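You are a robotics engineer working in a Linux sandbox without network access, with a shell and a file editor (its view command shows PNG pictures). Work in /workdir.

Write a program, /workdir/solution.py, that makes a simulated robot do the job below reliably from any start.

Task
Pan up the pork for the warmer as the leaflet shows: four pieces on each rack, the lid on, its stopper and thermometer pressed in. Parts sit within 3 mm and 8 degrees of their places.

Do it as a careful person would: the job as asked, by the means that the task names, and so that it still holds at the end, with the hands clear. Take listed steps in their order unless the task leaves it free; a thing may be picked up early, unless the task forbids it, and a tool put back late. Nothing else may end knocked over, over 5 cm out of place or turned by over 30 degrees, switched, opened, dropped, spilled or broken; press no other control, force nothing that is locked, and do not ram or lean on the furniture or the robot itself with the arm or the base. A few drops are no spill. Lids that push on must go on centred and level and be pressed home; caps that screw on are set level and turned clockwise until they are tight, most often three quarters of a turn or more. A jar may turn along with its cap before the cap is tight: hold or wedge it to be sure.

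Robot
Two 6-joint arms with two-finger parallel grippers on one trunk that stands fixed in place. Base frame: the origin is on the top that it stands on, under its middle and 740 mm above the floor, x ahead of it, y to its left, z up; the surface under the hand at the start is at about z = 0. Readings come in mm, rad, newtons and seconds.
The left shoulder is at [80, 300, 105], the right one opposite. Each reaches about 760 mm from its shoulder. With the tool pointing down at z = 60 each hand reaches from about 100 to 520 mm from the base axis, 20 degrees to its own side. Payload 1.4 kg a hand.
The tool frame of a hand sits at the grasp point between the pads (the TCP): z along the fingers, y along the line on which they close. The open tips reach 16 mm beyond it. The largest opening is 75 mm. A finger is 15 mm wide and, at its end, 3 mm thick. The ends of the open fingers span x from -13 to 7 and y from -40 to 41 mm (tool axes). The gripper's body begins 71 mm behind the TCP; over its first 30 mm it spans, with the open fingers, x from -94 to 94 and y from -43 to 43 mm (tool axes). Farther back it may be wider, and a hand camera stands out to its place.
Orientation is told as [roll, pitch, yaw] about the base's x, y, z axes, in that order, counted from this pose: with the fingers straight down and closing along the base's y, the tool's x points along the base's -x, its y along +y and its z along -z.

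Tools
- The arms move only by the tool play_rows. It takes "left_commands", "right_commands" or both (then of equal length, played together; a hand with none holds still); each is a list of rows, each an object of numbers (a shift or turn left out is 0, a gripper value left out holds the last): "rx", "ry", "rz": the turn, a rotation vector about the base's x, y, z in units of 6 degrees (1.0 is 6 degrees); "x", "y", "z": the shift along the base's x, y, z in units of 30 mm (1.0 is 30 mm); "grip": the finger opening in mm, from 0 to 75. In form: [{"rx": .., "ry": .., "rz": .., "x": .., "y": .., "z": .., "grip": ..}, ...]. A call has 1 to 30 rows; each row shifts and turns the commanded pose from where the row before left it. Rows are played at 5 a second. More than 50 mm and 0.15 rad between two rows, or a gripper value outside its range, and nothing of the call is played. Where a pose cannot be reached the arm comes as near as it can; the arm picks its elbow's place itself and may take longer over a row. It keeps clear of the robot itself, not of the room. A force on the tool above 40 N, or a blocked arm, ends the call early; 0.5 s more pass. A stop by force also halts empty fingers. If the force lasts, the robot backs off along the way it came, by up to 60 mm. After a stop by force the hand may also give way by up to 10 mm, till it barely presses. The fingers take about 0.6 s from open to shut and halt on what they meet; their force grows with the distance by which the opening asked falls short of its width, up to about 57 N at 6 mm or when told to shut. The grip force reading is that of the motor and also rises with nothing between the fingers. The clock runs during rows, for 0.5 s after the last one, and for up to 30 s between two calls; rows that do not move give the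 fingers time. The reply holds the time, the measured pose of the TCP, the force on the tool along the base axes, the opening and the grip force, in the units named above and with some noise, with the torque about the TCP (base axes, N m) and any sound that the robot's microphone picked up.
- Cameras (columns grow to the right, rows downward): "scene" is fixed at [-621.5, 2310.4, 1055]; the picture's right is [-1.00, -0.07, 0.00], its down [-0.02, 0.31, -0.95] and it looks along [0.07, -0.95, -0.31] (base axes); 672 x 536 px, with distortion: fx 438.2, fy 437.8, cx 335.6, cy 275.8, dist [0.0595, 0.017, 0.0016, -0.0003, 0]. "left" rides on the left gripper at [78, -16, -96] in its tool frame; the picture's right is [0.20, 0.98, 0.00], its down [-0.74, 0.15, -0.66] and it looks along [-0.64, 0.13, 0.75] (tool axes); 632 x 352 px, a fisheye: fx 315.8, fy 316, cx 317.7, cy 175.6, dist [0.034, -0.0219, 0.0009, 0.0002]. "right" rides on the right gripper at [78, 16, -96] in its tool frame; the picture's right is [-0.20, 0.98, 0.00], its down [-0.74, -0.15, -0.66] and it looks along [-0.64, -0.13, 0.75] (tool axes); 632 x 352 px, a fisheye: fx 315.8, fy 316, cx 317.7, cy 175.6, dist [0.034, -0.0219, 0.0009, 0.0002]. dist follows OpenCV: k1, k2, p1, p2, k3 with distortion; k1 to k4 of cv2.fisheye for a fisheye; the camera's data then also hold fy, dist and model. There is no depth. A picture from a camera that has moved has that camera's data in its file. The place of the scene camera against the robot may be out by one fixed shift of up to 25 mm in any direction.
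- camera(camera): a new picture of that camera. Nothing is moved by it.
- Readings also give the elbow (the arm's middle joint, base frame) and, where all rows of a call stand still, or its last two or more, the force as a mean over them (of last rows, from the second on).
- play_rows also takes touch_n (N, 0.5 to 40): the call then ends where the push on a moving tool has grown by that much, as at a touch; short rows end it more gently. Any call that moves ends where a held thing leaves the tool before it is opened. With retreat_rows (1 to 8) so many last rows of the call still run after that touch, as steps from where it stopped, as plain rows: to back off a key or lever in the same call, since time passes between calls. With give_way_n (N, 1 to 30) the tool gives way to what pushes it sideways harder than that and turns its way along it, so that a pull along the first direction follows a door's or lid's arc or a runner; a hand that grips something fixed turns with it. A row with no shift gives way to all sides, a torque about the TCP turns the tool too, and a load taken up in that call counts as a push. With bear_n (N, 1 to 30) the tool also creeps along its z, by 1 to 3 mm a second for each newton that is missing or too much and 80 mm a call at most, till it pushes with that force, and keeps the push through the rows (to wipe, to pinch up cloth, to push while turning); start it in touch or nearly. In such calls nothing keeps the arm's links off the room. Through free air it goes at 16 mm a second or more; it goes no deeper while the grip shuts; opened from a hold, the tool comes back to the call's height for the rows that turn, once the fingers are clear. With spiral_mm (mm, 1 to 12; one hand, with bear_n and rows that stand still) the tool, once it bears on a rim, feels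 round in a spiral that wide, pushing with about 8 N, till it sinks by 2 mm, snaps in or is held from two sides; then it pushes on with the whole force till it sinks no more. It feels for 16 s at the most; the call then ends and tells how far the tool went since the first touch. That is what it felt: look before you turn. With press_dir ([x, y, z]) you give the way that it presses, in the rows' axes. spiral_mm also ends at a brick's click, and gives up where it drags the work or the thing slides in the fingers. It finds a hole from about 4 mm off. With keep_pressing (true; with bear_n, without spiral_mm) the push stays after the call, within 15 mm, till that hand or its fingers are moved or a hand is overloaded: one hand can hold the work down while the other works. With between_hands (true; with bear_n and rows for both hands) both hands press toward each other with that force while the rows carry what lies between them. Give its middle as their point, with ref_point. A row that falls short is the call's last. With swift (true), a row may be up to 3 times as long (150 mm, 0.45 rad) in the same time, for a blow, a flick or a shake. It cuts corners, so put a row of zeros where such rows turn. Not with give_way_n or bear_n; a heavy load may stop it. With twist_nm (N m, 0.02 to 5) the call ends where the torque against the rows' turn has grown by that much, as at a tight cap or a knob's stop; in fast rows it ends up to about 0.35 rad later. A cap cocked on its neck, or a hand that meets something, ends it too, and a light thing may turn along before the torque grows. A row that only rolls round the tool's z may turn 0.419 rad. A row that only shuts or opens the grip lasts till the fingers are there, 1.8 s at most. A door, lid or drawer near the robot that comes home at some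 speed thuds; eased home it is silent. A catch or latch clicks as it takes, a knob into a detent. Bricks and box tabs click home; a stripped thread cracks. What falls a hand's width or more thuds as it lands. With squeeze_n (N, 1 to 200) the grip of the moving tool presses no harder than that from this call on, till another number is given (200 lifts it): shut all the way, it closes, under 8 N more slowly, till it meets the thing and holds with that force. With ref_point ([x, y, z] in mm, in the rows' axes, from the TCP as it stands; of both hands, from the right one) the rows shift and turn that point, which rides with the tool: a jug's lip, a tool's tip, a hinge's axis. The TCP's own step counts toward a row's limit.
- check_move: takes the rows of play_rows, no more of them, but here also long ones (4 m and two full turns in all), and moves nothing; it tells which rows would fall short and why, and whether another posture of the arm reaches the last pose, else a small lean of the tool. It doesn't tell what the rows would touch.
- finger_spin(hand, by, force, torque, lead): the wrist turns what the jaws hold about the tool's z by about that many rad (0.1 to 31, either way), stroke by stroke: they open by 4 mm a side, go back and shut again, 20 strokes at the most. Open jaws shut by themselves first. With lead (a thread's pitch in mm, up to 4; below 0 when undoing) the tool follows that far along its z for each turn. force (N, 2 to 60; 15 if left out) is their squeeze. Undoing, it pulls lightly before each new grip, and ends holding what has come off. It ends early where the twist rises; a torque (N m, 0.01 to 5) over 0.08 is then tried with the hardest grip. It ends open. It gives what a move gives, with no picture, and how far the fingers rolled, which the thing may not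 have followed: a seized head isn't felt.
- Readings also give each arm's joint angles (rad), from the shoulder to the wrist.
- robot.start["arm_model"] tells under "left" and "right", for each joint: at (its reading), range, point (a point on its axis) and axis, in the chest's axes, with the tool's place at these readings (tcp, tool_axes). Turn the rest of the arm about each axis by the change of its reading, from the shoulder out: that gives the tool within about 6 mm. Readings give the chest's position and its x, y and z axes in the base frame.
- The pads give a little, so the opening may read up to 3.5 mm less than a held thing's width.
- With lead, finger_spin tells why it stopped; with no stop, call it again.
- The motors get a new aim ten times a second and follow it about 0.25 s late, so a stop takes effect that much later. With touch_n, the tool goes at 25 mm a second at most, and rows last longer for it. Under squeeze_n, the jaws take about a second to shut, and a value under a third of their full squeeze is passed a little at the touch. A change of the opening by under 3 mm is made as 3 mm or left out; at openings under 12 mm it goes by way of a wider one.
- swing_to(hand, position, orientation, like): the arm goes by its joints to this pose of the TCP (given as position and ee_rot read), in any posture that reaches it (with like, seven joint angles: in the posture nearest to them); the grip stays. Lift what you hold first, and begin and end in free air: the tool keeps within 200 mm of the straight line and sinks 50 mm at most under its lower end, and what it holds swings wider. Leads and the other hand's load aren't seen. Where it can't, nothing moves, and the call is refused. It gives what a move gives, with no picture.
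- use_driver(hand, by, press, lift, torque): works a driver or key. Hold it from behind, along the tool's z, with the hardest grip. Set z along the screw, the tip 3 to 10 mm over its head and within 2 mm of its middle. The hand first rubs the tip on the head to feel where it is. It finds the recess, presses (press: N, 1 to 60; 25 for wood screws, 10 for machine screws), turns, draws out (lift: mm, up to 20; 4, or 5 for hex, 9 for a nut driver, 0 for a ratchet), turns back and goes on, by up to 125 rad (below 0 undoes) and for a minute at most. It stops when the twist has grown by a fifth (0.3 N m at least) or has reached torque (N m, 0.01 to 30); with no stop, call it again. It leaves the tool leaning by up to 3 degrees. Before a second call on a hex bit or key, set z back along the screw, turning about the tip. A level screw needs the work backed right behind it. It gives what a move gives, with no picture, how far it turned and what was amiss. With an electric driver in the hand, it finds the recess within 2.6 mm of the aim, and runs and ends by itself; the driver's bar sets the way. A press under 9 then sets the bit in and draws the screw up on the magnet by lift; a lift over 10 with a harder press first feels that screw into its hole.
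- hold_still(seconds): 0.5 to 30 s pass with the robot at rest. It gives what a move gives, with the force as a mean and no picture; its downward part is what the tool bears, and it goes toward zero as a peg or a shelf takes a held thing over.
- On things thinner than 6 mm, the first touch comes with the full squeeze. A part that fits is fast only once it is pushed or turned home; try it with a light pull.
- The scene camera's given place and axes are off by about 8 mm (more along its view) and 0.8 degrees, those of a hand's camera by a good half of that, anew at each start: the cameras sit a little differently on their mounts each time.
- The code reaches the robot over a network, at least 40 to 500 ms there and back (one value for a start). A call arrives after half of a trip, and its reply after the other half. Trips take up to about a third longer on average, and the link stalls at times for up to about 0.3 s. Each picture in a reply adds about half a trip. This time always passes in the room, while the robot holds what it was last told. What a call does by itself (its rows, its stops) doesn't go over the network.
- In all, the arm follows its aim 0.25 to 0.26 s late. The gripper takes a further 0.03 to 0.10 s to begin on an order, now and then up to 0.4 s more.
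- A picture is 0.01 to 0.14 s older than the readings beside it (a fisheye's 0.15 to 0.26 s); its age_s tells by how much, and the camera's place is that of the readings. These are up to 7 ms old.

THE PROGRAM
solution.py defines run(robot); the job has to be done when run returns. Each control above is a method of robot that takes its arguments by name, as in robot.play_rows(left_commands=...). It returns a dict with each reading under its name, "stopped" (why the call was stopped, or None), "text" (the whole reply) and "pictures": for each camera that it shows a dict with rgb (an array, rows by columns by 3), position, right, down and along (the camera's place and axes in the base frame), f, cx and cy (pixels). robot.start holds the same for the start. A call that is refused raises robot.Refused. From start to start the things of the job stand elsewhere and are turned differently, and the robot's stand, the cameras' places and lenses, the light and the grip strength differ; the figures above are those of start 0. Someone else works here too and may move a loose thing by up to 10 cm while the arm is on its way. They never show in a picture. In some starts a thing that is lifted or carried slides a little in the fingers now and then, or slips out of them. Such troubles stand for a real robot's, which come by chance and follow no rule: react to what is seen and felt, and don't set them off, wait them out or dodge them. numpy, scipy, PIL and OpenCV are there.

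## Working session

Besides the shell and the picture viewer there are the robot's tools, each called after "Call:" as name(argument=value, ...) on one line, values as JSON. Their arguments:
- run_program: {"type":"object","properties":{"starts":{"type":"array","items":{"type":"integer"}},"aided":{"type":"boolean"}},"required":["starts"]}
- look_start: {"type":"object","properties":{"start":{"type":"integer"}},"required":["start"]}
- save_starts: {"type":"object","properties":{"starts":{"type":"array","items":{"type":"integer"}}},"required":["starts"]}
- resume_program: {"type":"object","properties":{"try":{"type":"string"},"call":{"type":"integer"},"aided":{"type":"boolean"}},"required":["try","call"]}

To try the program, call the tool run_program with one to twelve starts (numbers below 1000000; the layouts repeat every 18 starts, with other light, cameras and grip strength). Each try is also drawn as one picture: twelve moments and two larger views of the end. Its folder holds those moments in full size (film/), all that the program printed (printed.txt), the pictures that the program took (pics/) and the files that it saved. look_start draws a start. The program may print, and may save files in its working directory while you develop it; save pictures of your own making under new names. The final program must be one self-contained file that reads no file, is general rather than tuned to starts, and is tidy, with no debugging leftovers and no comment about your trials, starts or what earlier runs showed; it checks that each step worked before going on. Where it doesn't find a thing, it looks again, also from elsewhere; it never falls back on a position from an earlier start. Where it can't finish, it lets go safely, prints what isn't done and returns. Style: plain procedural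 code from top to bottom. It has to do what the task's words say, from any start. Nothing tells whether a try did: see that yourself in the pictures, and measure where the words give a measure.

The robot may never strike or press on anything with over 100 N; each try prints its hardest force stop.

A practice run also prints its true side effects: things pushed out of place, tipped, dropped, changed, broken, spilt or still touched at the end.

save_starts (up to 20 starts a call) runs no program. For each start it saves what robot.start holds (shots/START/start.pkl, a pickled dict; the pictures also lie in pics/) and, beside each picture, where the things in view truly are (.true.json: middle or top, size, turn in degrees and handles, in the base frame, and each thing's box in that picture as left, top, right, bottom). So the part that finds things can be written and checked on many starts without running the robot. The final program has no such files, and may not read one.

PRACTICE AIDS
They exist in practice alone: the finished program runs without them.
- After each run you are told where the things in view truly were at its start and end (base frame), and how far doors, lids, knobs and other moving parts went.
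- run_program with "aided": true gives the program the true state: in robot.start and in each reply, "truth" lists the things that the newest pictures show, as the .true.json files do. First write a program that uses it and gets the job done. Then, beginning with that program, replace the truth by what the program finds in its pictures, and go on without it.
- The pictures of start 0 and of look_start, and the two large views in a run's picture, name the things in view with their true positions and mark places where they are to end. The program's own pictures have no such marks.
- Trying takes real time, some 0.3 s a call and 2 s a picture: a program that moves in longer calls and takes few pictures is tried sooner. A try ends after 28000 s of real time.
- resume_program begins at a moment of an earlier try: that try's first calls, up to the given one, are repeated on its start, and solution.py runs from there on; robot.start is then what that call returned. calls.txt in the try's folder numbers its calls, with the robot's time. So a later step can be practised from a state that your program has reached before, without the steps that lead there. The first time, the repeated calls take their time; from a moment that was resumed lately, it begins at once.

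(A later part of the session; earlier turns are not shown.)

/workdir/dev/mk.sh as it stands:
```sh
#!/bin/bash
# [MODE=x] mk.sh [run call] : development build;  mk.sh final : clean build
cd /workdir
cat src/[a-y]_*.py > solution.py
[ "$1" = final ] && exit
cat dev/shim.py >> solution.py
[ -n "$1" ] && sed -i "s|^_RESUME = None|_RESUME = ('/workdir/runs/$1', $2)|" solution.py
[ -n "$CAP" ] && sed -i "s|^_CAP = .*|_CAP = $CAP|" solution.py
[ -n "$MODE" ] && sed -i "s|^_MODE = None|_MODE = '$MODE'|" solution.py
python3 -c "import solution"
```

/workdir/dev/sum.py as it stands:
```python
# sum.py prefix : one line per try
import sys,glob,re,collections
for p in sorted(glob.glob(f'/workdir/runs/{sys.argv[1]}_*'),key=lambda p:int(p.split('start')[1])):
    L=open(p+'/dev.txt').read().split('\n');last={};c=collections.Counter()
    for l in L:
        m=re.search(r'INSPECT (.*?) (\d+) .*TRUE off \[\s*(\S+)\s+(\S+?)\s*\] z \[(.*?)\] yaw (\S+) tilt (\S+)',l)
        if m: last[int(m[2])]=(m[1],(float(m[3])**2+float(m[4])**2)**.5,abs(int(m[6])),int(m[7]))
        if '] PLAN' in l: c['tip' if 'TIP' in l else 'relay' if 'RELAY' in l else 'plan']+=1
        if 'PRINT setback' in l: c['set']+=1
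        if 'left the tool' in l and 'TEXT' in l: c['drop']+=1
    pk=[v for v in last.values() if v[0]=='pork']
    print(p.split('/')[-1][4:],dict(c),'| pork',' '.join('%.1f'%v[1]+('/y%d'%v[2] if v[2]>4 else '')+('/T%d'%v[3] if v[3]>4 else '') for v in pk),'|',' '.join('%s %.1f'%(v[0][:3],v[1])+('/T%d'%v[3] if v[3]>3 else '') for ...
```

```bash
cd /workdir; cat src/e_filter.py | sed -n 1,266p
```

```text
# ------------------------------------------------------------------ the estimate of arms and things

# An arm's errors: joint offsets, joint give per N m, a drift that fades with posture, and its mount.
OFFSETS, GIVE, DRIFT, BASE = slice(0, 6), slice(6, 12), slice(12, 18), slice(18, 24)
USUAL_ERRORS = np.r_[np.r_[np.zeros(6), 0, 0.06, 0, 0.15, 0.75, 0, np.zeros(6)] * DEG, 2.8, 0, -1, 0, -0.87 * DEG, 0]
ERROR_SIZES = np.r_[np.r_[0.6, 0.6, 0.7, 2.7, 1.8, 2.7, 0.001, 0.03, 0.03, 0.2, 0.25, 0.3,
                          0.1, 0.08, 0.1, 0.15, 0.15, 0.15] * DEG, 11, 4, 4, np.array([0.3, 0.55, 0.1]) * DEG]
BACKLASH = np.array([0.14, 0, 0, 0, 0.04, 0.04]) * DEG
MOUNT_SIZES = np.array([6, 5, 6, 0.5 * DEG, 0.5 * DEG, 0.5 * DEG])


def new_world(robot):
    arms = {hand: Record(hand=hand, errors=USUAL_ERRORS.copy(), slot=slice(24 * index, 24 * index + 24),
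                         camera=camera_mount(hand), mount_spread=np.diag(MOUNT_SIZES ** 2), mounted=False, held=None,
                         joints=np.zeros(6), last_look=np.zeros(6), slack=np.zeros(6), failures=[])
            for index, hand in enumerate(SIDE)}
    world = Record(robot=robot, arms=arms, things=[], spread=np.diag(np.tile(ERROR_SIZES, 2) ** 2),
                   unexplored=[], random=np.random.default_rng(0))
    note(world, robot.start)
    return world


def note(world, reply):
    """Take in the readings of a reply."""
    world.clock = reply["clock"]
    for hand, arm in world.arms.items():
        joints = np.delete(reply[hand + "_joint angles"], 2)
        arm.slack = np.clip(arm.slack - (joints - arm.joints), -BACKLASH, BACKLASH)
        arm.joints, arm.opening = joints, reply[hand + "_grip_width"]
        if arm.held:
            move(world, arm.held, tool_pose(arm) @ arm.held.grip)
    return reply


def riders(world, thing):
    """The things that have been put on or into this one."""
    direct = [other for other in world.things if other.place and other.place.parent is thing]
    return direct + [rider for other in direct for rider in riders(world, other)]


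def move(world, thing, pose):
    """Give a thing a new pose; what it carries goes along."""
    change = pose @ inverse(thing.pose)
    for moved in [thing, *riders(world, thing)]:
        moved.pose = change @ moved.pose


def joint_errors(arm, joints, load=None):
    load = (arm.held.kind.mass if arm.held else 0.0) if load is None else load
    torques = weight_torques(arm.hand, links(arm.hand, joints), load)
    return arm.errors[OFFSETS] + arm.errors[DRIFT] + arm.errors[GIVE] * torques


def mount_error(arm):
    return nudge(mount(arm.hand), arm.errors[BASE]) @ inverse(mount(arm.hand))


def true_links(arm, joints):
    """Where the links truly are at these joint readings."""
    return mount_error(arm) @ links(arm.hand, joints + joint_errors(arm, joints))


def tool_pose(arm):
    return true_links(arm, arm.joints + arm.slack)[6]


def joints_for(arm, tool):
    """The joint readings at which the tool truly has this pose."""
    joints = solve_joints(arm.hand, inverse(mount_error(arm)) @ tool)
    return joints - joint_errors(arm, joints)


def turned_spread(pose, sizes):
    """The spread in table axes of errors whose sizes are given along the pose's heading."""
    axes = np.kron(np.eye(2), turn(2, heading(pose))[:3, :3])
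    return axes @ np.diag(np.square(sizes)) @ axes.T


def add_thing(world, kind):
    count = len(world.spread)
    world.spread = np.pad(world.spread, (0, 6))
    world.things.append(Record(kind=kind, slot=slice(count, count + 6), pose=None, place=None, seen=False,
                               checked=False, handled=False, covered=False, snapped=False, corrections=0, misses=0,
                               odds=np.float64(ROLLS == 0), shape_odds=1.0, lay=np.full(3, np.inf)))
    return world.things[-1]


def forget(world, thing, pose, sizes):
    """Start a thing's estimate anew at this pose."""
    thing.pose, thing.checked = pose, False
    world.spread[thing.slot] = world.spread[:, thing.slot] = 0
    world.spread[thing.slot, thing.slot] = turned_spread(pose, sizes)


def loosen(world, thing, sizes):
    world.spread[thing.slot, thing.slot] += turned_spread(thing.pose, sizes)


def solids(things):
    return [(thing.pose, thing.kind.slabs) for thing in things if thing.pose is not None]


def blinds(world, thing):
    """The solids that may hide a thing, and those against which its outline would not show."""
    others, is_rack = [other for other in world.things if other is not thing], thing.kind in (LOW_RACK, TALL_RACK)
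    return (solids(other for other in others if other.kind.opaque),
            solids(other for other in others
                   if other.kind.channel == thing.kind.channel != GREY or (is_rack and other.kind is LEAFLET)))


def aim(world, view):
    """Bring a view's camera pose up to date; the drift of other postures is forgotten on the way."""
    arm = view.arm
    kept = np.exp(-length(view.joints - arm.last_look) / 1.2)
    arm.last_look = view.joints
    arm.errors[DRIFT] *= kept
    index = np.arange(arm.slot.start, arm.slot.stop)[DRIFT]
    world.spread[index] *= kept
    world.spread[:, index] *= kept
    world.spread[index, index] += (1 - kept ** 2) * ERROR_SIZES[DRIFT] ** 2
    view.camera = true_links(arm, view.joints)[6] @ arm.camera


def arm_effect(world, arm, joints, point):
    """How the errors of the estimate shift and turn a point that rides with the hand."""
    frames = true_links(arm, joints)
    axes = joint_axes(arm.hand, frames)
    by_joint = np.hstack([np.cross(axes, point - frames[:6, :3, 3]), axes]).T
    by_mount = np.eye(6)
    by_mount[:3, 3:] = np.cross(np.eye(3), point - mount(arm.hand)[:3, 3]).T
    effect = np.zeros((6, len(world.spread)))
    effect[:, arm.slot] = np.hstack([by_joint, by_joint * weight_torques(arm.hand, frames), by_joint, by_mount])
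    return effect


def is_exact(kind):
    """Whether a model is so true to its thing that any view of it tells where it is."""
    return kind.roughness < 1


def fit_noise(kind, ray):
    """What a fit to one picture may be off by, for the model is not exact; most of it along the ray."""
    span = length(kind.slabs[:, 3:5] + kind.slabs[:, 6:7]).max()
    error = kind.roughness / 1.5 + length(ray) / 1500
    noise = np.diag(np.square([error] * 3 + [2 * error / span] * 2 + [error / span]))
    noise[:3, :3] += np.outer(ray, ray) * (error / span) ** 2
    return noise


def absorb(world, effect, spread, step, new_spread):
    """Kalman update: a quantity that was expected with this spread has moved by step and has new_spread."""
    gain = np.linalg.solve(spread, effect @ world.spread).T
    change = gain @ step
    world.spread -= gain @ (spread - new_spread) @ gain.T
    world.spread = (world.spread + world.spread.T) / 2
    for arm in world.arms.values():
        arm.errors = arm.errors + change[arm.slot]
    for thing in world.things:
        if thing.pose is not None:
            thing.pose = nudge(thing.pose, change[thing.slot])


def examine(world, view, thing, start=None):
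    """Fit a thing where it is expected."""
    aim(world, view)
    centre = thing.pose[:3, 3]
    effect = -arm_effect(world, view.arm, view.joints, centre)
    effect[:, thing.slot] = np.eye(6)
    spread = effect @ world.spread @ effect.T + fit_noise(thing.kind, centre - view.camera[:3, 3])
    found = fit(view, thing.kind, thing.pose, spread, blinds(world, thing), start)
    found.good = found.score > thing.kind.needed and found.share > 0.15 and found.surprise < 28
    found.effect, found.prior = effect, spread
    return found


def observe(world, view, thing, start=None):
    """Fit a thing where it is expected and, if it is there, learn from the fit."""
    found = examine(world, view, thing, start)
    if found.good:
        absorb(world, found.effect, found.prior, found.step, found.spread)
    return found


def silhouette(view, thing):
    """The spots that a piece of pork covers in the level plane through its middle, in its own frame."""
    grid = ground((0, 0), 64, 18, 0.5)[:, 68:-68]
    pixels = project(carry(inverse(view.camera) @ thing.pose, grid))
    flesh, core = sample(view.images[FLESH], pixels), np.all(np.abs(grid[..., :2]) < (35, 12), -1)
    meat = (sample(view.images[MEAT], pixels) > 0.36) & (flesh > 0.3 * np.median(flesh[core]))
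    labels = cv2.connectedComponents(cv2.morphologyEx(np.uint8(meat), cv2.MORPH_OPEN, np.ones((11, 5))))[1]
    return grid[labels == np.bincount(labels[labels > 0], minlength=2).argmax()][:, :2]


def measure_pork(world, view, thing):
    """Fit the box that all pieces fill, whatever their shape, to the sides of one and to its end under the camera."""
    aim(world, view)
    spots = silhouette(view, thing)
    if len(spots) < 5000:
        return False
    eye = (inverse(thing.pose) @ view.camera)[:3, 3]
    end = np.array([np.sign(eye[0]), 0])
    centre = (spots.min(0) + spots.max(0)) / 2 + end * (np.ptp(spots, axis=0) - PORK_BOX) / 2
    parallax = 6 * (eye[:2] - end * PORK_BOX / 2) / eye[2]
    excess = np.maximum(np.abs(np.ptp(spots, axis=0) - PORK_BOX) - (3, 1), 0)
    effect = -arm_effect(world, view.arm, view.joints, thing.pose[:3, 3])
    effect[:, thing.slot] = np.eye(6)
    effect = thing.pose[:3, :2].T @ effect[:3]
    noise = np.diag(0.8 ** 2 + parallax ** 2 + (excess / 2) ** 2 + (excess / 3) ** 4)
    absorb(world, effect, effect @ world.spread @ effect.T + noise, centre, np.zeros((2, 2)))
    return True


def remember(world):
    return world.spread.copy(), [(item, vars(item).copy()) for item in [*world.arms.values(), *world.things]]


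def recall(world, memory):
    world.spread = memory[0].copy()
    for item, fields in memory[1]:
        vars(item).update(fields)


# ------------------------------------------------------------------ pictures

FINGER = np.array([(6.7, 0, 16), (6.7, 2.6, 16), (-5.5, 0, 16), (-5.5, 2.6, 16),
                   (6.7, 0, -10.4), (6.7, 7.5, -10.4), (-27, 0, -10.4), (-27, 7.5, -10.4),
                   (6.7, 2, -53.3), (6.7, 25.5, -53.3), (-64, 2, -53.3), (-64, 25.5, -53.3),
                   (6.7, 2, -72), (6.7, 25.5, -72), (-64, 2, -72), (-64, 25.5, -72)])


def free_pixels(arm):
    """The part of the picture that the gripper does not cover."""
    free = np.ones((HEIGHT, WIDTH), np.uint8)
    parts = [FINGER[rows] * [1, side, 1] + [0, side * arm.opening / 2, 0]
             for side in (1, -1) for rows in (slice(0, 8), slice(4, 16))]
    shares = np.linspace(0, 1, 5)[:, None, None, None]
    for corners in parts + [loop(45, 48, 0, -60, -38)[::7], loop(45, 48, 0, -75, -38)[::7]]:
        dense = (shares * corners + (1 - shares) * corners[:, None]).reshape(-1, 3)
        cv2.fillConvexPoly(free, cv2.convexHull(project(carry(inverse(arm.camera), dense)).astype(np.int32)), 0)
    return cv2.erode(free, np.ones((9, 9)), borderValue=0) > 0


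def blur(image, sigma):
    return cv2.GaussianBlur(np.float32(image), (0, 0), sigma)


def spread_out(image, size):
    return cv2.dilate(image, np.ones((size, size)))


def channels(rgb):
    """Local contrast, four cuts of a redness that is blind to grey, brass and colour cast, and the meat's
    coarse and fine pattern without its glints."""
    grey, smooth = blur(rgb.mean(2), 0.5) + 12, blur(rgb, 0.7)
    redness = np.log(smooth + 12) @ np.float32([1, -1.6, 0.6])
    cast = np.median(redness[np.abs(redness - np.percentile(redness[::5], 30)) < 0.1])
    redness -= cast
    meat = blur(cv2.medianBlur(4 * np.clip(redness, 0.08, 0.24), 5), 0.7)
    red = np.maximum(smooth @ np.float32([np.exp(-cast), -1.6, 0.6]), 0)
    red *= spread_out(np.clip(4 * redness - 1.4, 0, 1), 9) / np.maximum(blur(spread_out(red, 15), 5), 15)
    flesh = blur(rgb, 1) @ np.float32([np.exp(-cast) + 0.3, -1.6, 0.6])
    pattern = np.log(np.maximum(rgb @ np.array([1, 0, -0.7]), 0) + 15)
    return [grey / blur(grey, 12), meat, red, np.clip(-3 * redness, 0.1, 0.7), flesh,
            blur(pattern, 1.5) - blur(pattern, 10), blur(pattern, 0.8) - blur(pattern, 4)]
```

```bash
cd /workdir; OMP_NUM_THREADS=1 timeout 500 python3 dev/rp.py "025_start90,left lid" "025_start91,left lid" "024_start72,left lid" "024_start73,left lid" "025_start74,left lid" "025_start75,left lid"; CAP=2700 dev/mk.sh
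```

```text
025_start90 [733 1084s] PLAN left lid 4 [619. 202.   0.] -> [306. 318.  55.]  cost 1.9 lean 44 tilt 35 true 0 cpu 135 
     NEW left [306.3 317.5  55. ]  cost 1.9 lean 44 tilt 35 heel -0  0s
025_start91 [647 1072s] PLAN left lid 4 [596. 305.   0.] -> [317. 247.  55.]  cost 1.9 lean 39 tilt 28 true 0 cpu 127 
     NEW left [316.6 246.5  55.2]  cost 1.9 lean 39 tilt 28 heel -0  0s
024_start72 [609 1012s] PLAN left lid 4 [616. 201.   0.] -> [303. 316.  55.]  cost 1.9 lean 44 tilt 35 true 0 cpu 118 
     NEW left [303.3 316.1  54.9]  cost 1.9 lean 44 tilt 35 heel -0  0s
025_start74 [712 1146s] PLAN left lid 4 [534. 228.   1.] -> [223. 234.  55.]  cost 1.4 lean 46 tilt 42 true 0 cpu 218 
     NEW left [223.  234.2  55.5]  cost 1.4 lean 46 tilt 42 heel -0  0s
025_start75 [620 993s] PLAN left lid 4 [553. 247.   0.] -> [339. 253.  55.]  cost 0.8 lean 28 tilt 28 true 0 cpu 128 
     NEW left [338.9 252.5  55.2]  cost 0.8 lean 28 tilt 28 heel 0  0s
```

Call:
run_program(starts=[104,108,109,200,201,202,203,204,205,206,207,208], aided=true)

```text
start 104: the program ran to its end; ended at 1133 s after 696 calls; force stops 0; side effects: none; picture: runs/027_start104/film.png
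truly, at the start (base frame, mm): small roaster pan middle [267.0, 200.0, 30.0], turned -90.0 degrees; low pan rack middle [124.0, 498.0, 21.0], turned 14.0 degrees; tall pan rack middle [382.0, 530.0, 47.0], turned -86.0 degrees; pork piece middle [117.0, -33.0, 31.0], turned 145.0 degrees; pork piece middle [503.0, -244.0, 20.0], turned -119.0 degrees; pork piece middle [278.0, -361.0, 20.0], turned -66.0 degrees; pork piece middle [168.0, -166.0, 38.0], turned 153.0 degrees; pork piece middle [295.0, -17.0, 38.0], turned 156.0 degrees; pork piece middle [339.0, -104.0, 38.0], turned 5.0 degrees; pork piece middle [308.0, -179.0, 38.0], turned -161.0 degrees; pork piece middle [383.0, -303.0, 35.0], turned -109.0 degrees; domed pan lid middle [473.0, 188.0, 57.0], turned -91.0 degrees; vent stopper middle [580.0, -30.0, 15.0], turned -108.0 degrees; pan thermometer middle [487.0, -18.0, 26.0], turned -178.0 degrees; cooling grate middle [272.0, -143.0, 9.0], turned -89.0 degrees; leaflet middle [589.0, 580.0, 133.0], turned -92.0 degrees
truly, at the end (base frame, mm): small roaster pan middle [267.0, 200.0, 30.0], turned -90.0 degrees; domed pan lid middle [268.0, 198.0, 112.0], turned -90.0 degrees; vent stopper middle [268.0, 272.0, 140.0], turned -68.0 degrees; pan thermometer middle [269.0, 125.0, 131.0], turned -168.0 degrees

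start 108: the program ran to its end; ended at 1067 s after 613 calls; force stops 0; side effects: none; picture: runs/027_start108/film.png
truly, at the start (base frame, mm): small roaster pan middle [322.0, 311.0, 30.0], turned 178.0 degrees; low pan rack middle [93.0, 589.0, 21.0], turned 66.0 degrees; tall pan rack middle [427.0, 593.0, 47.0], turned -95.0 degrees; pork piece middle [273.0, 111.0, 20.0], turned 32.0 degrees; pork piece middle [232.0, -60.0, 38.0], turned 20.0 degrees; pork piece middle [328.0, -310.0, 20.0], turned 170.0 degrees; pork piece middle [406.0, -16.0, 38.0], turned 124.0 degrees; pork piece middle [630.0, -56.0, 20.0], turned 136.0 degrees; pork piece middle [469.0, -287.0, 29.0], turned -88.0 degrees; pork piece middle [219.0, -235.0, 38.0], turned -117.0 degrees; pork piece middle [535.0, -161.0, 20.0], turned -12.0 degrees; domed pan lid middle [635.0, 196.0, 57.0], turned 81.0 degrees; vent stopper middle [394.0, -203.0, 33.0], turned 7.0 degrees; pan thermometer middle [537.0, -70.0, 23.0], turned -90.0 degrees; cooling grate middle [342.0, -100.0, 9.0], turned -90.0 degrees; leaflet middle [648.0, 627.0, 133.0], turned -87.0 degrees
truly, at the end (base frame, mm): small roaster pan middle [322.0, 311.0, 30.0], turned 178.0 degrees; low pan rack middle [321.0, 309.0, 25.0], turned -2.0 degrees; tall pan rack middle [322.0, 310.0, 51.0], turned -3.0 degrees; pork piece middle [361.0, 309.0, 33.0], turned -93.0 degrees; pork piece middle [425.0, 306.0, 33.0], turned 88.0 degrees; pork piece middle [215.0, 314.0, 33.0], turned -93.0 degrees; pork piece middle [281.0, 311.0, 33.0], turned 87.0 degrees; pork piece middle [217.0, 317.0, 85.0], turned -93.0 degrees; pork piece middle [361.0, 307.0, 85.0], turned 87.0 degrees; pork piece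 middle [425.0, 303.0, 85.0], turned 87.0 degrees; pork piece middle [281.0, 313.0, 85.0], turned 87.0 degrees; domed pan lid middle [635.0, 196.0, 57.0], turned 81.0 degrees
not done: pork on the tall rack
not done: lid on the pan
not done: stopper on the lid
not done: thermometer on the lid

start 109: the program ran to its end; ended at 1283 s after 805 calls; force stops 0; side effects: none; picture: runs/027_start109/film.png
truly, at the start (base frame, mm): small roaster pan middle [317.0, 250.0, 30.0], turned -90.0 degrees; low pan rack middle [176.0, 571.0, 21.0], turned 155.0 degrees; tall pan rack middle [437.0, 587.0, 47.0], turned -88.0 degrees; pork piece middle [180.0, 18.0, 20.0], turned -90.0 degrees; pork piece middle [274.0, -62.0, 38.0], turned -4.0 degrees; pork piece middle [401.0, -198.0, 38.0], turned -146.0 degrees; pork piece middle [231.0, -313.0, 22.0], turned -23.0 degrees; pork piece middle [385.0, 43.0, 38.0], turned -17.0 degrees; pork piece middle [634.0, 5.0, 20.0], turned -145.0 degrees; pork piece middle [397.0, -99.0, 38.0], turned 9.0 degrees; pork piece middle [359.0, -311.0, 20.0], turned -96.0 degrees; domed pan lid middle [596.0, 309.0, 57.0], turned -179.0 degrees; vent stopper middle [507.0, -172.0, 15.0], turned -7.0 degrees; pan thermometer middle [572.0, 112.0, 19.0], turned 47.0 degrees; cooling grate middle [342.0, -100.0, 9.0], turned -90.0 degrees; leaflet middle [631.0, 645.0, 133.0], turned -91.0 degrees
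truly, at the end (base frame, mm): small roaster pan middle [317.0, 250.0, 30.0], turned -90.0 degrees; domed pan lid middle [317.0, 247.0, 112.0], turned 90.0 degrees; vent stopper middle [317.0, 174.0, 140.0], turned -46.0 degrees; pan thermometer middle [317.0, 321.0, 131.0], turned 76.0 degrees

start 200: the program ran to its end; ended at 1569 s after 752 calls; force stops 0; side effects: none; picture: runs/027_start200/film.png
truly, at the start (base frame, mm): small roaster pan middle [231.0, 231.0, 30.0], turned -89.0 degrees; low pan rack middle [161.0, 592.0, 21.0], turned 101.0 degrees; tall pan rack middle [356.0, 559.0, 47.0], turned -86.0 degrees; pork piece middle [226.0, 16.0, 38.0], turned 3.0 degrees; pork piece middle [121.0, -15.0, 20.0], turned -97.0 degrees; pork piece middle [364.0, -295.0, 20.0], turned -31.0 degrees; pork piece middle [193.0, -193.0, 38.0], turned -33.0 degrees; pork piece middle [362.0, 15.0, 38.0], turned -3.0 degrees; pork piece middle [573.0, -45.0, 20.0], turned 138.0 degrees; pork piece middle [361.0, -137.0, 38.0], turned 0.0 degrees; pork piece middle [361.0, -213.0, 38.0], turned 3.0 degrees; domed pan lid middle [542.0, 223.0, 57.0], turned -17.0 degrees; vent stopper middle [516.0, 34.0, 15.0], turned 171.0 degrees; pan thermometer middle [569.0, -146.0, 19.0], turned 153.0 degrees; cooling grate middle [293.0, -98.0, 9.0], turned -90.0 degrees; leaflet middle [587.0, 615.0, 133.0], turned -87.0 degrees
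truly, at the end (base frame, mm): small roaster pan middle [231.0, 231.0, 30.0], turned -89.0 degrees; domed pan lid middle [230.0, 231.0, 112.0], turned -90.0 degrees; vent stopper middle [229.0, 304.0, 140.0], turned -99.0 degrees; pan thermometer middle [230.0, 157.0, 131.0], turned -163.0 degrees

start 201: the program ran to its end; ended at 1311 s after 693 calls; force stops 0; side effects: none; picture: runs/027_start201/film.png
truly, at the start (base frame, mm): small roaster pan middle [335.0, 254.0, 30.0], turned -91.0 degrees; low pan rack middle [180.0, 555.0, 21.0], turned -176.0 degrees; tall pan rack middle [432.0, 616.0, 47.0], turned -91.0 degrees; pork piece middle [304.0, -1.0, 38.0], turned -45.0 degrees; pork piece middle [255.0, -124.0, 38.0], turned 53.0 degrees; pork piece middle [268.0, -290.0, 20.0], turned 174.0 degrees; pork piece middle [274.0, -214.0, 38.0], turned -2.0 degrees; pork piece middle [409.0, -304.0, 20.0], turned -9.0 degrees; pork piece middle [184.0, 94.0, 20.0], turned 93.0 degrees; pork piece middle [410.0, -138.0, 38.0], turned 0.0 degrees; pork piece middle [534.0, -223.0, 20.0], turned 132.0 degrees; domed pan lid middle [549.0, 248.0, 57.0], turned -86.0 degrees; vent stopper middle [411.0, 36.0, 33.0], turned -29.0 degrees; pan thermometer middle [719.0, -25.0, 19.0], turned -122.0 degrees; cooling grate middle [342.0, -100.0, 9.0], turned -90.0 degrees; leaflet middle [663.0, 645.0, 133.0], turned -91.0 degrees
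truly, at the end (base frame, mm): small roaster pan middle [335.0, 254.0, 30.0], turned -91.0 degrees; domed pan lid middle [335.0, 253.0, 112.0], turned -91.0 degrees; vent stopper middle [336.0, 326.0, 140.0], turned -40.0 degrees; pan thermometer middle [334.0, 179.0, 131.0], turned -173.0 degrees

start 202: the program ran to its end; ended at 913 s after 569 calls; force stops 0; side effects: none; picture: runs/027_start202/film.png
truly, at the start (base frame, mm): small roaster pan middle [318.0, 266.0, 30.0], turned -92.0 degrees; low pan rack middle [205.0, 690.0, 21.0], turned -110.0 degrees; tall pan rack middle [432.0, 593.0, 47.0], turned -82.0 degrees; pork piece middle [256.0, 10.0, 38.0], turned 9.0 degrees; pork piece middle [264.0, -65.0, 38.0], turned 2.0 degrees; pork piece middle [158.0, -42.0, 20.0], turned -90.0 degrees; pork piece middle [253.0, -211.0, 38.0], turned -179.0 degrees; pork piece middle [391.0, 25.0, 38.0], turned 3.0 degrees; pork piece middle [399.0, -51.0, 38.0], turned 10.0 degrees; pork piece middle [419.0, -156.0, 38.0], turned 151.0 degrees; pork piece middle [385.0, -306.0, 20.0], turned -8.0 degrees; domed pan lid middle [534.0, 250.0, 57.0], turned -93.0 degrees; vent stopper middle [612.0, 28.0, 15.0], turned -97.0 degrees; pan thermometer middle [660.0, -154.0, 19.0], turned -102.0 degrees; cooling grate middle [335.0, -96.0, 9.0], turned -84.0 degrees; leaflet middle [661.0, 640.0, 133.0], turned -90.0 degrees
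truly, at the end (base frame, mm): small roaster pan middle [318.0, 266.0, 30.0], turned -92.0 degrees; domed pan lid middle [318.0, 265.0, 112.0], turned -91.0 degrees; pan thermometer middle [316.0, 192.0, 131.0], turned -83.0 degrees

start 203: the program ran to its end; ended at 1110 s after 680 calls; force stops 0; side effects: none; picture: runs/027_start203/film.png
truly, at the start (base frame, mm): small roaster pan middle [317.0, 250.0, 30.0], turned -90.0 degrees; low pan rack middle [105.0, 583.0, 21.0], turned -137.0 degrees; tall pan rack middle [425.0, 565.0, 47.0], turned -88.0 degrees; pork piece middle [181.0, 221.0, 20.0], turned -94.0 degrees; pork piece middle [179.0, -59.0, 30.0], turned 9.0 degrees; pork piece middle [185.0, -155.0, 29.0], turned -132.0 degrees; pork piece middle [250.0, -289.0, 20.0], turned 176.0 degrees; pork piece middle [394.0, 19.0, 38.0], turned -113.0 degrees; pork piece middle [448.0, -157.0, 38.0], turned 103.0 degrees; pork piece middle [275.0, 37.0, 38.0], turned 175.0 degrees; pork piece middle [538.0, -198.0, 20.0], turned -87.0 degrees; domed pan lid middle [542.0, 253.0, 57.0], turned -90.0 degrees; vent stopper middle [379.0, -218.0, 33.0], turned 10.0 degrees; pan thermometer middle [544.0, 45.0, 19.0], turned -158.0 degrees; cooling grate middle [342.0, -100.0, 9.0], turned -90.0 degrees; leaflet middle [660.0, 642.0, 133.0], turned -88.0 degrees
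truly, at the end (base frame, mm): small roaster pan middle [317.0, 250.0, 30.0], turned -90.0 degrees; domed pan lid middle [317.0, 248.0, 112.0], turned -90.0 degrees; vent stopper middle [317.0, 321.0, 140.0], turned 60.0 degrees; pan thermometer middle [317.0, 174.0, 131.0], turned -169.0 degrees

start 204: the program ran to its end; ended at 1234 s after 704 calls; force stops 0; side effects: none; picture: runs/027_start204/film.png
truly, at the start (base frame, mm): small roaster pan middle [285.0, 257.0, 30.0], turned -78.0 degrees; low pan rack middle [230.0, 601.0, 21.0], turned 87.0 degrees; tall pan rack middle [427.0, 618.0, 47.0], turned -85.0 degrees; pork piece middle [167.0, 22.0, 27.0], turned 28.0 degrees; pork piece middle [286.0, -150.0, 38.0], turned -106.0 degrees; pork piece middle [574.0, -187.0, 20.0], turned -111.0 degrees; pork piece middle [219.0, -304.0, 22.0], turned -19.0 degrees; pork piece middle [410.0, 14.0, 38.0], turned -3.0 degrees; pork piece middle [410.0, -62.0, 38.0], turned 4.0 degrees; pork piece middle [445.0, -293.0, 20.0], turned 11.0 degrees; pork piece middle [427.0, -190.0, 38.0], turned 133.0 degrees; domed pan lid middle [567.0, 234.0, 57.0], turned -88.0 degrees; vent stopper middle [605.0, -57.0, 15.0], turned 28.0 degrees; pan thermometer middle [613.0, 30.0, 19.0], turned -106.0 degrees; cooling grate middle [342.0, -100.0, 9.0], turned -90.0 degrees; leaflet middle [648.0, 646.0, 133.0], turned -92.0 degrees
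truly, at the end (base frame, mm): small roaster pan middle [285.0, 257.0, 30.0], turned -78.0 degrees; domed pan lid middle [287.0, 256.0, 112.0], turned -77.0 degrees; vent stopper middle [271.0, 327.0, 140.0], turned -98.0 degrees; pan thermometer middle [304.0, 184.0, 131.0], turned -155.0 degrees

start 205: the program ran to its end; ended at 1984 s after 1063 calls; force stops 0; side effects: none; picture: runs/027_start205/film.png
truly, at the start (base frame, mm): small roaster pan middle [328.0, 248.0, 30.0], turned -90.0 degrees; low pan rack middle [150.0, 534.0, 21.0], turned -24.0 degrees; tall pan rack middle [462.0, 580.0, 47.0], turned 85.0 degrees; pork piece middle [233.0, -293.0, 20.0], turned 174.0 degrees; pork piece middle [573.0, -158.0, 20.0], turned -176.0 degrees; pork piece middle [274.0, -214.0, 38.0], turned -2.0 degrees; pork piece middle [525.0, 64.0, 22.0], turned 1.0 degrees; pork piece middle [410.0, -62.0, 38.0], turned 4.0 degrees; pork piece middle [237.0, -109.0, 38.0], turned -138.0 degrees; pork piece middle [459.0, -186.0, 38.0], turned 51.0 degrees; domed pan lid middle [613.0, 174.0, 57.0], turned 1.0 degrees; vent stopper middle [588.0, -56.0, 15.0], turned -167.0 degrees; pan thermometer middle [327.0, -293.0, 19.0], turned -173.0 degrees; cooling grate middle [342.0, -100.0, 9.0], turned -90.0 degrees; leaflet middle [661.0, 640.0, 133.0], turned -90.0 degrees
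truly, at the end (base frame, mm): small roaster pan middle [328.0, 248.0, 30.0], turned -90.0 degrees; domed pan lid middle [330.0, 249.0, 112.0], turned 90.0 degrees; vent stopper middle [330.0, 175.0, 140.0], turned 122.0 degrees; pan thermometer middle [330.0, 322.0, 131.0], turned -153.0 degrees

start 206: the program ran to its end; ended at 1464 s after 787 calls; force stops 0; side effects: none; picture: runs/027_start206/film.png
truly, at the start (base frame, mm): small roaster pan middle [294.0, 256.0, 30.0], turned -90.0 degrees; low pan rack middle [164.0, 559.0, 21.0], turned 23.0 degrees; tall pan rack middle [429.0, 578.0, 47.0], turned -92.0 degrees; pork piece middle [274.0, 14.0, 38.0], turned 3.0 degrees; pork piece middle [169.0, -97.0, 20.0], turned -67.0 degrees; pork piece middle [274.0, -138.0, 38.0], turned 2.0 degrees; pork piece middle [262.0, -281.0, 20.0], turned 178.0 degrees; pork piece middle [610.0, 9.0, 20.0], turned 72.0 degrees; pork piece middle [444.0, -63.0, 38.0], turned 58.0 degrees; pork piece middle [436.0, -309.0, 20.0], turned 93.0 degrees; pork piece middle [420.0, -164.0, 38.0], turned -177.0 degrees; domed pan lid middle [587.0, 206.0, 57.0], turned -9.0 degrees; vent stopper middle [597.0, -90.0, 15.0], turned 36.0 degrees; pan thermometer middle [573.0, -183.0, 19.0], turned -170.0 degrees; cooling grate middle [342.0, -100.0, 9.0], turned -90.0 degrees; leaflet middle [642.0, 607.0, 133.0], turned -95.0 degrees
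truly, at the end (base frame, mm): small roaster pan middle [294.0, 256.0, 30.0], turned -90.0 degrees; domed pan lid middle [294.0, 258.0, 112.0], turned -89.0 degrees; vent stopper middle [293.0, 332.0, 140.0], turned -151.0 degrees
not done: thermometer on the lid

start 207: the program ran to its end; ended at 1230 s after 777 calls; force stops 0; side effects: none; picture: runs/027_start207/film.png
truly, at the start (base frame, mm): small roaster pan middle [199.0, 43.0, 30.0], turned 88.0 degrees; low pan rack middle [189.0, 378.0, 21.0], turned -91.0 degrees; tall pan rack middle [466.0, 420.0, 47.0], turned -84.0 degrees; pork piece middle [256.0, -197.0, 38.0], turned -10.0 degrees; pork piece middle [227.0, -321.0, 38.0], turned -10.0 degrees; pork piece middle [555.0, -407.0, 20.0], turned 35.0 degrees; pork piece middle [191.0, -505.0, 22.0], turned 171.0 degrees; pork piece middle [368.0, -72.0, 20.0], turned 66.0 degrees; pork piece middle [370.0, -302.0, 38.0], turned -9.0 degrees; pork piece middle [353.0, -376.0, 38.0], turned -13.0 degrees; pork piece middle [335.0, -450.0, 38.0], turned -10.0 degrees; domed pan lid middle [614.0, 27.0, 57.0], turned -178.0 degrees; vent stopper middle [418.0, 113.0, 15.0], turned 156.0 degrees; pan thermometer middle [555.0, -314.0, 19.0], turned 123.0 degrees; cooling grate middle [295.0, -324.0, 9.0], turned -103.0 degrees; leaflet middle [668.0, 446.0, 133.0], turned -90.0 degrees
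truly, at the end (base frame, mm): small roaster pan middle [199.0, 43.0, 30.0], turned 88.0 degrees; domed pan lid middle [200.0, 41.0, 112.0], turned 88.0 degrees; vent stopper middle [198.0, -33.0, 140.0], turned 44.0 degrees; pan thermometer middle [202.0, 114.0, 131.0], turned -120.0 degrees; cooling grate middle [295.0, -324.0, 9.0], turned -103.0 degrees

start 208: the program ran to its end; ended at 1638 s after 1005 calls; force stops 0; side effects: none; picture: runs/027_start208/film.png
truly, at the start (base frame, mm): small roaster pan middle [243.0, 173.0, 30.0], turned 93.0 degrees; low pan rack middle [118.0, 561.0, 21.0], turned -135.0 degrees; tall pan rack middle [437.0, 485.0, 47.0], turned -90.0 degrees; pork piece middle [268.0, 0.0, 22.0], turned -179.0 degrees; pork piece middle [531.0, -279.0, 20.0], turned 155.0 degrees; pork piece middle [303.0, -409.0, 20.0], turned -45.0 degrees; pork piece middle [164.0, -228.0, 24.0], turned 56.0 degrees; pork piece middle [410.0, -86.0, 38.0], turned -3.0 degrees; pork piece middle [410.0, -162.0, 38.0], turned 4.0 degrees; pork piece middle [387.0, -274.0, 38.0], turned -91.0 degrees; pork piece middle [429.0, -393.0, 20.0], turned 43.0 degrees; domed pan lid middle [560.0, 108.0, 57.0], turned 15.0 degrees; vent stopper middle [630.0, -116.0, 15.0], turned -165.0 degrees; pan thermometer middle [616.0, -177.0, 19.0], turned 132.0 degrees; cooling grate middle [342.0, -200.0, 9.0], turned -90.0 degrees; leaflet middle [636.0, 493.0, 133.0], turned -93.0 degrees
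truly, at the end (base frame, mm): small roaster pan middle [243.0, 173.0, 30.0], turned 93.0 degrees; domed pan lid middle [243.0, 171.0, 112.0], turned -87.0 degrees; vent stopper middle [239.0, 244.0, 140.0], turned -41.0 degrees; pan thermometer middle [246.0, 97.0, 131.0], turned -165.0 degrees
```

```bash
cd /workdir; OMP_NUM_THREADS=1 python3 dev/sum.py 027 | cut -c1-260; tail -75 runs/027_start108/dev.txt | cut -c1-230
```

```text
start104 {'plan': 19, 'relay': 3, 'drop': 1, 'set': 2} | pork 0.7 0.3 1.3 2.8 0.9 0.0 2.0 0.9 | low 0.0 tal 1.0 lid 2.2 sto 0.5 the 0.8 | 696 1133s]  1476 s, cpu 140 s
start108 {'plan': 14, 'relay': 5} | pork 1.5 1.6 1.2 0.4 2.2 | low 2.2 tal 1.0 | 613 1067s]  1416 s, cpu 158 s
start109 {'plan': 20, 'relay': 3, 'tip': 2} | pork 0.5 1.3 1.2 1.0 1.2 1.9 0.3 1.3 | low 1.0 tal 1.0 lid 3.0 sto 0.5 the 1.0 | 805 1282s]  1621 s, cpu 151 s
start200 {'plan': 21, 'relay': 5, 'drop': 1, 'set': 2} | pork 0.8 1.4 1.1 1.8 0.5 0.9 1.2 1.1 | low 0.0 tal 1.0 lid 1.0 sto 0.6 the 0.6 | 752 1569s]  1859 s, cpu 249 s
start201 {'plan': 18, 'relay': 4} | pork 0.2 0.9 1.0 0.7 0.1 1.2 1.6 2.0 | low 0.0 tal 1.4 lid 1.0 sto 0.7 the 0.5 | 693 1311s]  1657 s, cpu 190 s
start202 {'plan': 14, 'relay': 2} | pork 1.7 1.0 1.4 0.9 0.6 0.6 1.9 1.1 | low 0.0 tal 1.4 lid 1.0 sto 1.1 the 1.1 | 569 913s]  1244 s, cpu 135 s
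start203 {'plan': 18, 'relay': 2} | pork 0.4 0.2 0.3 0.7 1.1 0.9 0.0 0.3 | low 0.0 tal 1.0 lid 2.0 sto 0.6 the 0.5 | 680 1110s]  1436 s, cpu 135 s
start204 {'plan': 14, 'relay': 4, 'tip': 3} | pork 0.4 1.2 0.7 1.0 1.4 2.6 1.1 0.0 | low 0.0 tal 2.0 lid 2.2 sto 0.7 the 2.5 | 704 1234s]  1607 s, cpu 156 s
start205 {'plan': 24, 'relay': 7, 'tip': 6, 'drop': 1, 'set': 3} | pork 0.4 0.0 1.4 1.0 1.0 0.0 1.1 1.4 | low 1.0 tal 1.0 lid 2.2 sto 0.8 the 0.9 | 1063 1984s]  2340 s, cpu 365 s
start206 {'plan': 21, 'relay': 5, 'drop': 1, 'set': 2} | pork 0.8 0.9 1.4 0.2 0.9 0.4 1.0 0.8 | low 1.0 tal 1.0 lid 2.0 sto 0.6 | 787 1464s]  1917 s, cpu 316 s
start207 {'relay': 2, 'plan': 21, 'tip': 3, 'set': 2} | pork 0.9 1.3 1.1 1.5 0.1 0.2 1.1 0.7 | low 1.0 tal 1.0 lid 2.3 sto 0.5 the 0.6 | 777 1230s]  1611 s, cpu 177 s
start208 {'plan': 23, 'relay': 6, 'tip': 3} | pork 0.8 0.5 1.2 1.4 1.1 1.8 1.4 0.4 | low 1.0 tal 0.0 lid 2.0 sto 0.5 the 0.8 | 1005 1638s]  1934 s, cpu 191 s
[541 901s]   settle 3  [-1.5 -0.4 -0.5] [-0.7 -0.3  1. ] 0.2 deg [-1.0, -0.2, -3.2]
[545 906s]   settle 3  [1.1 0.6 0.3] [-0.5 -0.3 -1. ] 0.1 deg [0.3, 1.2, -0.8]
[546 907s]   grip (56,) 56.2 0.0
[549 911s]   look tal:0.6/0.86/1 lid:0.3/0.57/2 pan:0.5/0.67/1 | pork True err [-3.1  0.9  0.3] yaw 0.4 tilt 0/0
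[549 911s] PLACED pork [0.7 0.2 0.1] TRUE off [1.5 2.1] z [65.0, 105.0] yaw -0 tilt 0
[551 918s]   look hol:0.3/0.62/1 | pork True err [ 0.6  1.7 -0.1] yaw -0.3 tilt 0/0
[551 918s]   MEASURE [ 42.   3. 243.] [100   0   0   0   0   0   0   0]
[554 929s]   look the!:0.4/0.07/11 hol:0.5/0.37/2 | pork True err [ 0.8  0.4 -0.1] yaw -0.3 tilt 0/0
[554 929s]   MEASURE [-34.   5. 215.] [100   0   0   0   0   0   0   0]
[554 929s]   SHAPE 7 [100   0   0   0   0   0   0   0] true 0
[554 929s] INSPECT pork 7 err [ 0.6  1.7 -0.1] yaw -0.3 tilt 0/0 => err [ 0.5 -1.4  0. ] yaw -0.3 tilt 0/0
[554 929s] PLAN right pork 7 [611. -43.   0.] -> [269. -19.  18.] RELAY cost 15.6 lean 36 tilt 30 true 0 cpu 114
[556 937s]   look gra:0.2/0.87/2 the:0.8/0.82/21 hol:0.4/0.83/1 | pork True err [ 0.2 -1.5 -0.1] yaw -0.3 tilt 0/0
[558 941s]   settle 0  [-0.4 -0.   1.5] [-0.4 -0.   1.5] 0.2 deg [-1.2, -0.3, 0.0]
[559 943s]   grip (0, 25) 40.3 21.3
[559 943s]   PINCH 40.3 [100   0   0   0   0   0   0   0] [100   0   0   0   0   0   0   0]
[560 943s]   mottle True 306 err [1.7 2.8 0.7] yaw 1.1 tilt 0/2
[564 951s]   track True [ 2.3 -1.1] 1 err [2.8 5.1 4.6] yaw 0.8 tilt 1/7
[564 951s]   look gra:0.4/0.71/3 tal:0.2/0.57/1 sto:1.0/0.88/1 pan:0.3/0.61/2 hol:0.4/0.66/12 | None
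[565 952s]   settle 1  [ 1.2 -2.3 -1.3] [-1.7  1.1  0.5] 0.4 deg [0.6, 1.2, -0.4]
[567 954s]   track True [1.8 0. ] 2 err [2.8 5.3 3.7] yaw 1.5 tilt 0/7
[567 954s]   look gra:0.4/0.76/4 tal:0.3/0.50/1 sto:1.0/0.89/1 pan:0.3/0.53/2 hol:0.5/0.52/23 | None
[571 960s]   settle 4  [0.  2.4 1.7] [-0.4 -1.   0.1] 0.2 deg [-0.1, -0.1, -2.1]
[576 966s]   settle 4 BLOCKED [1.9 2.2 3.6] [1.5 3.  3.7] 1.1 deg [-0.2, -0.1, -0.8]
[577 968s]   grip (49,) 48.9 0.1
[580 971s]   look gra:0.6/0.66/4 tal:0.2/0.63/1 sto:0.9/0.89/1 the:0.7/0.63/5 pan:0.3/0.64/1 hol:0.6/0.73/15 | pork True err [2.2 7.3 0. ] yaw 0.1 tilt 0/0
[582 980s]   look gra:0.7/0.66/4 hol:0.8/0.62/5 | pork True err [2.2 7.3 0. ] yaw 0.1 tilt 0/0
[582 980s]   MEASURE [ 45.   2. 228.] [100   0   0   0   0   0   0   0]
[584 982s]   look gra:0.6/0.74/1 lid:0.4/0.83/0 the:0.9/0.53/2 hol:0.6/0.82/6 | pork True err [1.  0.3 0. ] yaw 0.1 tilt 0/0
[584 982s]   MEASURE [-46.   5. 238.] [100   0   0   0   0   0   0   0]
[584 982s]   SHAPE 7 [100   0   0   0   0   0   0   0] true 0
[584 982s] INSPECT pork 7 err [2.2 7.3 0. ] yaw 0.1 tilt 0/0 => err [ 1.1 -0.3  0.2] yaw 0.1 tilt 0/0
[584 982s] PLAN left pork 7 [270.  -8.  18.] -> [194. 322.  66.]  cost 8.6 lean 14 tilt -10 true 0 cpu 128
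[587 998s]   look gra:0.6/0.76/4 tal:0.2/0.91/2 sto:1.0/0.88/0 pan:0.3/0.64/3 hol:0.2/0.70/0 | pork True err [ 1.2 -0.   0.2] yaw 0.1 tilt 0/0
[591 1004s]   settle 2  [ 3.1  3.2 -2.2] [-1.2 -0.6 -1.2] 0.3 deg [1.5, -0.5, -0.3]
[592 1006s]   grip (0, 25) 42.4 22.4
[592 1006s]   PINCH 42.4 [100   0   0   0   0   0   0   0] [100   0   0   0   0   0   0   0]
[593 1006s]   mottle True 385 err [ 2.2 -0.1  0.2] yaw 0.3 tilt 0/0
[597 1014s]   track True [0. 0.] 0 err [ 0.2 -0.   0.4] yaw 0.6 tilt 1/2
[597 1014s]   look pan:0.3/0.74/2 | None
[598 1016s]   settle 1  [-1.   0.2  7. ] [-1.7 -1.2 -0.6] 0.4 deg [1.1, 1.1, -0.7]
[600 1019s]   track True [0. 0.] 0 err [-0.4 -0.4  0.3] yaw 0.7 tilt 0/1
[600 1019s]   look tal:0.2/0.74/2 pan:0.3/0.70/0 | None
[601 1020s]   settle 1  [-0.2  1.8  1.6] [ 0.1 -0.2 -0.4] 0.4 deg [-0.1, 0.6, -1.7]
[604 1024s]   settle 2  [-0.1 -1.9 -0.4] [-0.1  0.1 -1.3] 0.2 deg [0.5, -0.4, -1.6]
[605 1025s]   grip (50,) 50.2 0.0
[608 1029s]   look tal:0.3/0.83/2 pan:0.4/0.79/1 | pork True err [ 1.4 -0.4  0.7] yaw 0.4 tilt 0/0
[608 1029s] PLACED pork [0.2 0.  0.1] TRUE off [ 0.5 -2. ] z [65.0, 105.0] yaw -0 tilt 0
[610 1031s]   look tal:0.5/0.86/1 pan:0.6/0.76/1 | pork True err [ 1.4 -0.4  0.7] yaw 0.4 tilt 0/0
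[610 1031s]   MEASURE [ 43.  -3. 216.] [100   0   0   0   0   0   0   0]
[612 1034s]   look tal:0.4/0.84/4 pan:0.5/0.81/0 | pork True err [-0.3  0.3  0.7] yaw 0.4 tilt 0/0
[612 1034s]   MEASURE [-52.  -2. 251.] [100   0   0   0   0   0   0   0]
[612 1034s]   SHAPE 7 [100   0   0   0   0   0   0   0] true 0
[612 1034s] INSPECT pork 7 err [ 1.4 -0.4  0.7] yaw 0.4 tilt 0/0 => err [-1.1  0.3  0.7] yaw 0.4 tilt 0/0 [2.6 0.2 0.1] TRUE off [ 0.5 -2.1] z [65.0, 105.0] yaw -0 tilt 0
[612 1034s] CLEARING pork 0
[612 1034s] CLEARING pork 0
[612 1034s] CLEARING pork 0
[612 1034s] CLEARING pork 0
[612 1034s] CLEARING pork 0
[612 1034s] CLEARING pork 0
[612 1034s] PRINT low rack on the pan: off by 2.3 mm and 0 degrees
[612 1034s] PRINT tall rack on the pan: off by 1.0 mm and 1 degrees
[612 1034s] PRINT pork on the low rack: off by 1.1 mm and 0 degrees
[612 1034s] PRINT pork on the low rack: off by 1.1 mm and 0 degrees
[612 1034s] PRINT pork on the low rack: off by 1.1 mm and 0 degrees
[612 1034s] PRINT pork on the low rack: off by 0.3 mm and 0 degrees
[612 1034s] PRINT pork on the tall rack: off by 2.6 mm and 0 degrees
[612 1034s] PRINT pork on the tall rack: off by 0.7 mm and 0 degrees
[612 1034s] PRINT pork on the tall rack: off by 0.2 mm and 0 degrees
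[612 1034s] PRINT pork on the tall rack: off by 0.6 mm and 0 degrees
[612 1034s] PRINT not done: pork on the tall rack
[612 1034s] PRINT not done: lid on the pan
[612 1034s] PRINT not done: stopper on the lid
[612 1034s] PRINT not done: thermometer on the lid
[613 1067s] END real 1416 s, cpu 158 s
```

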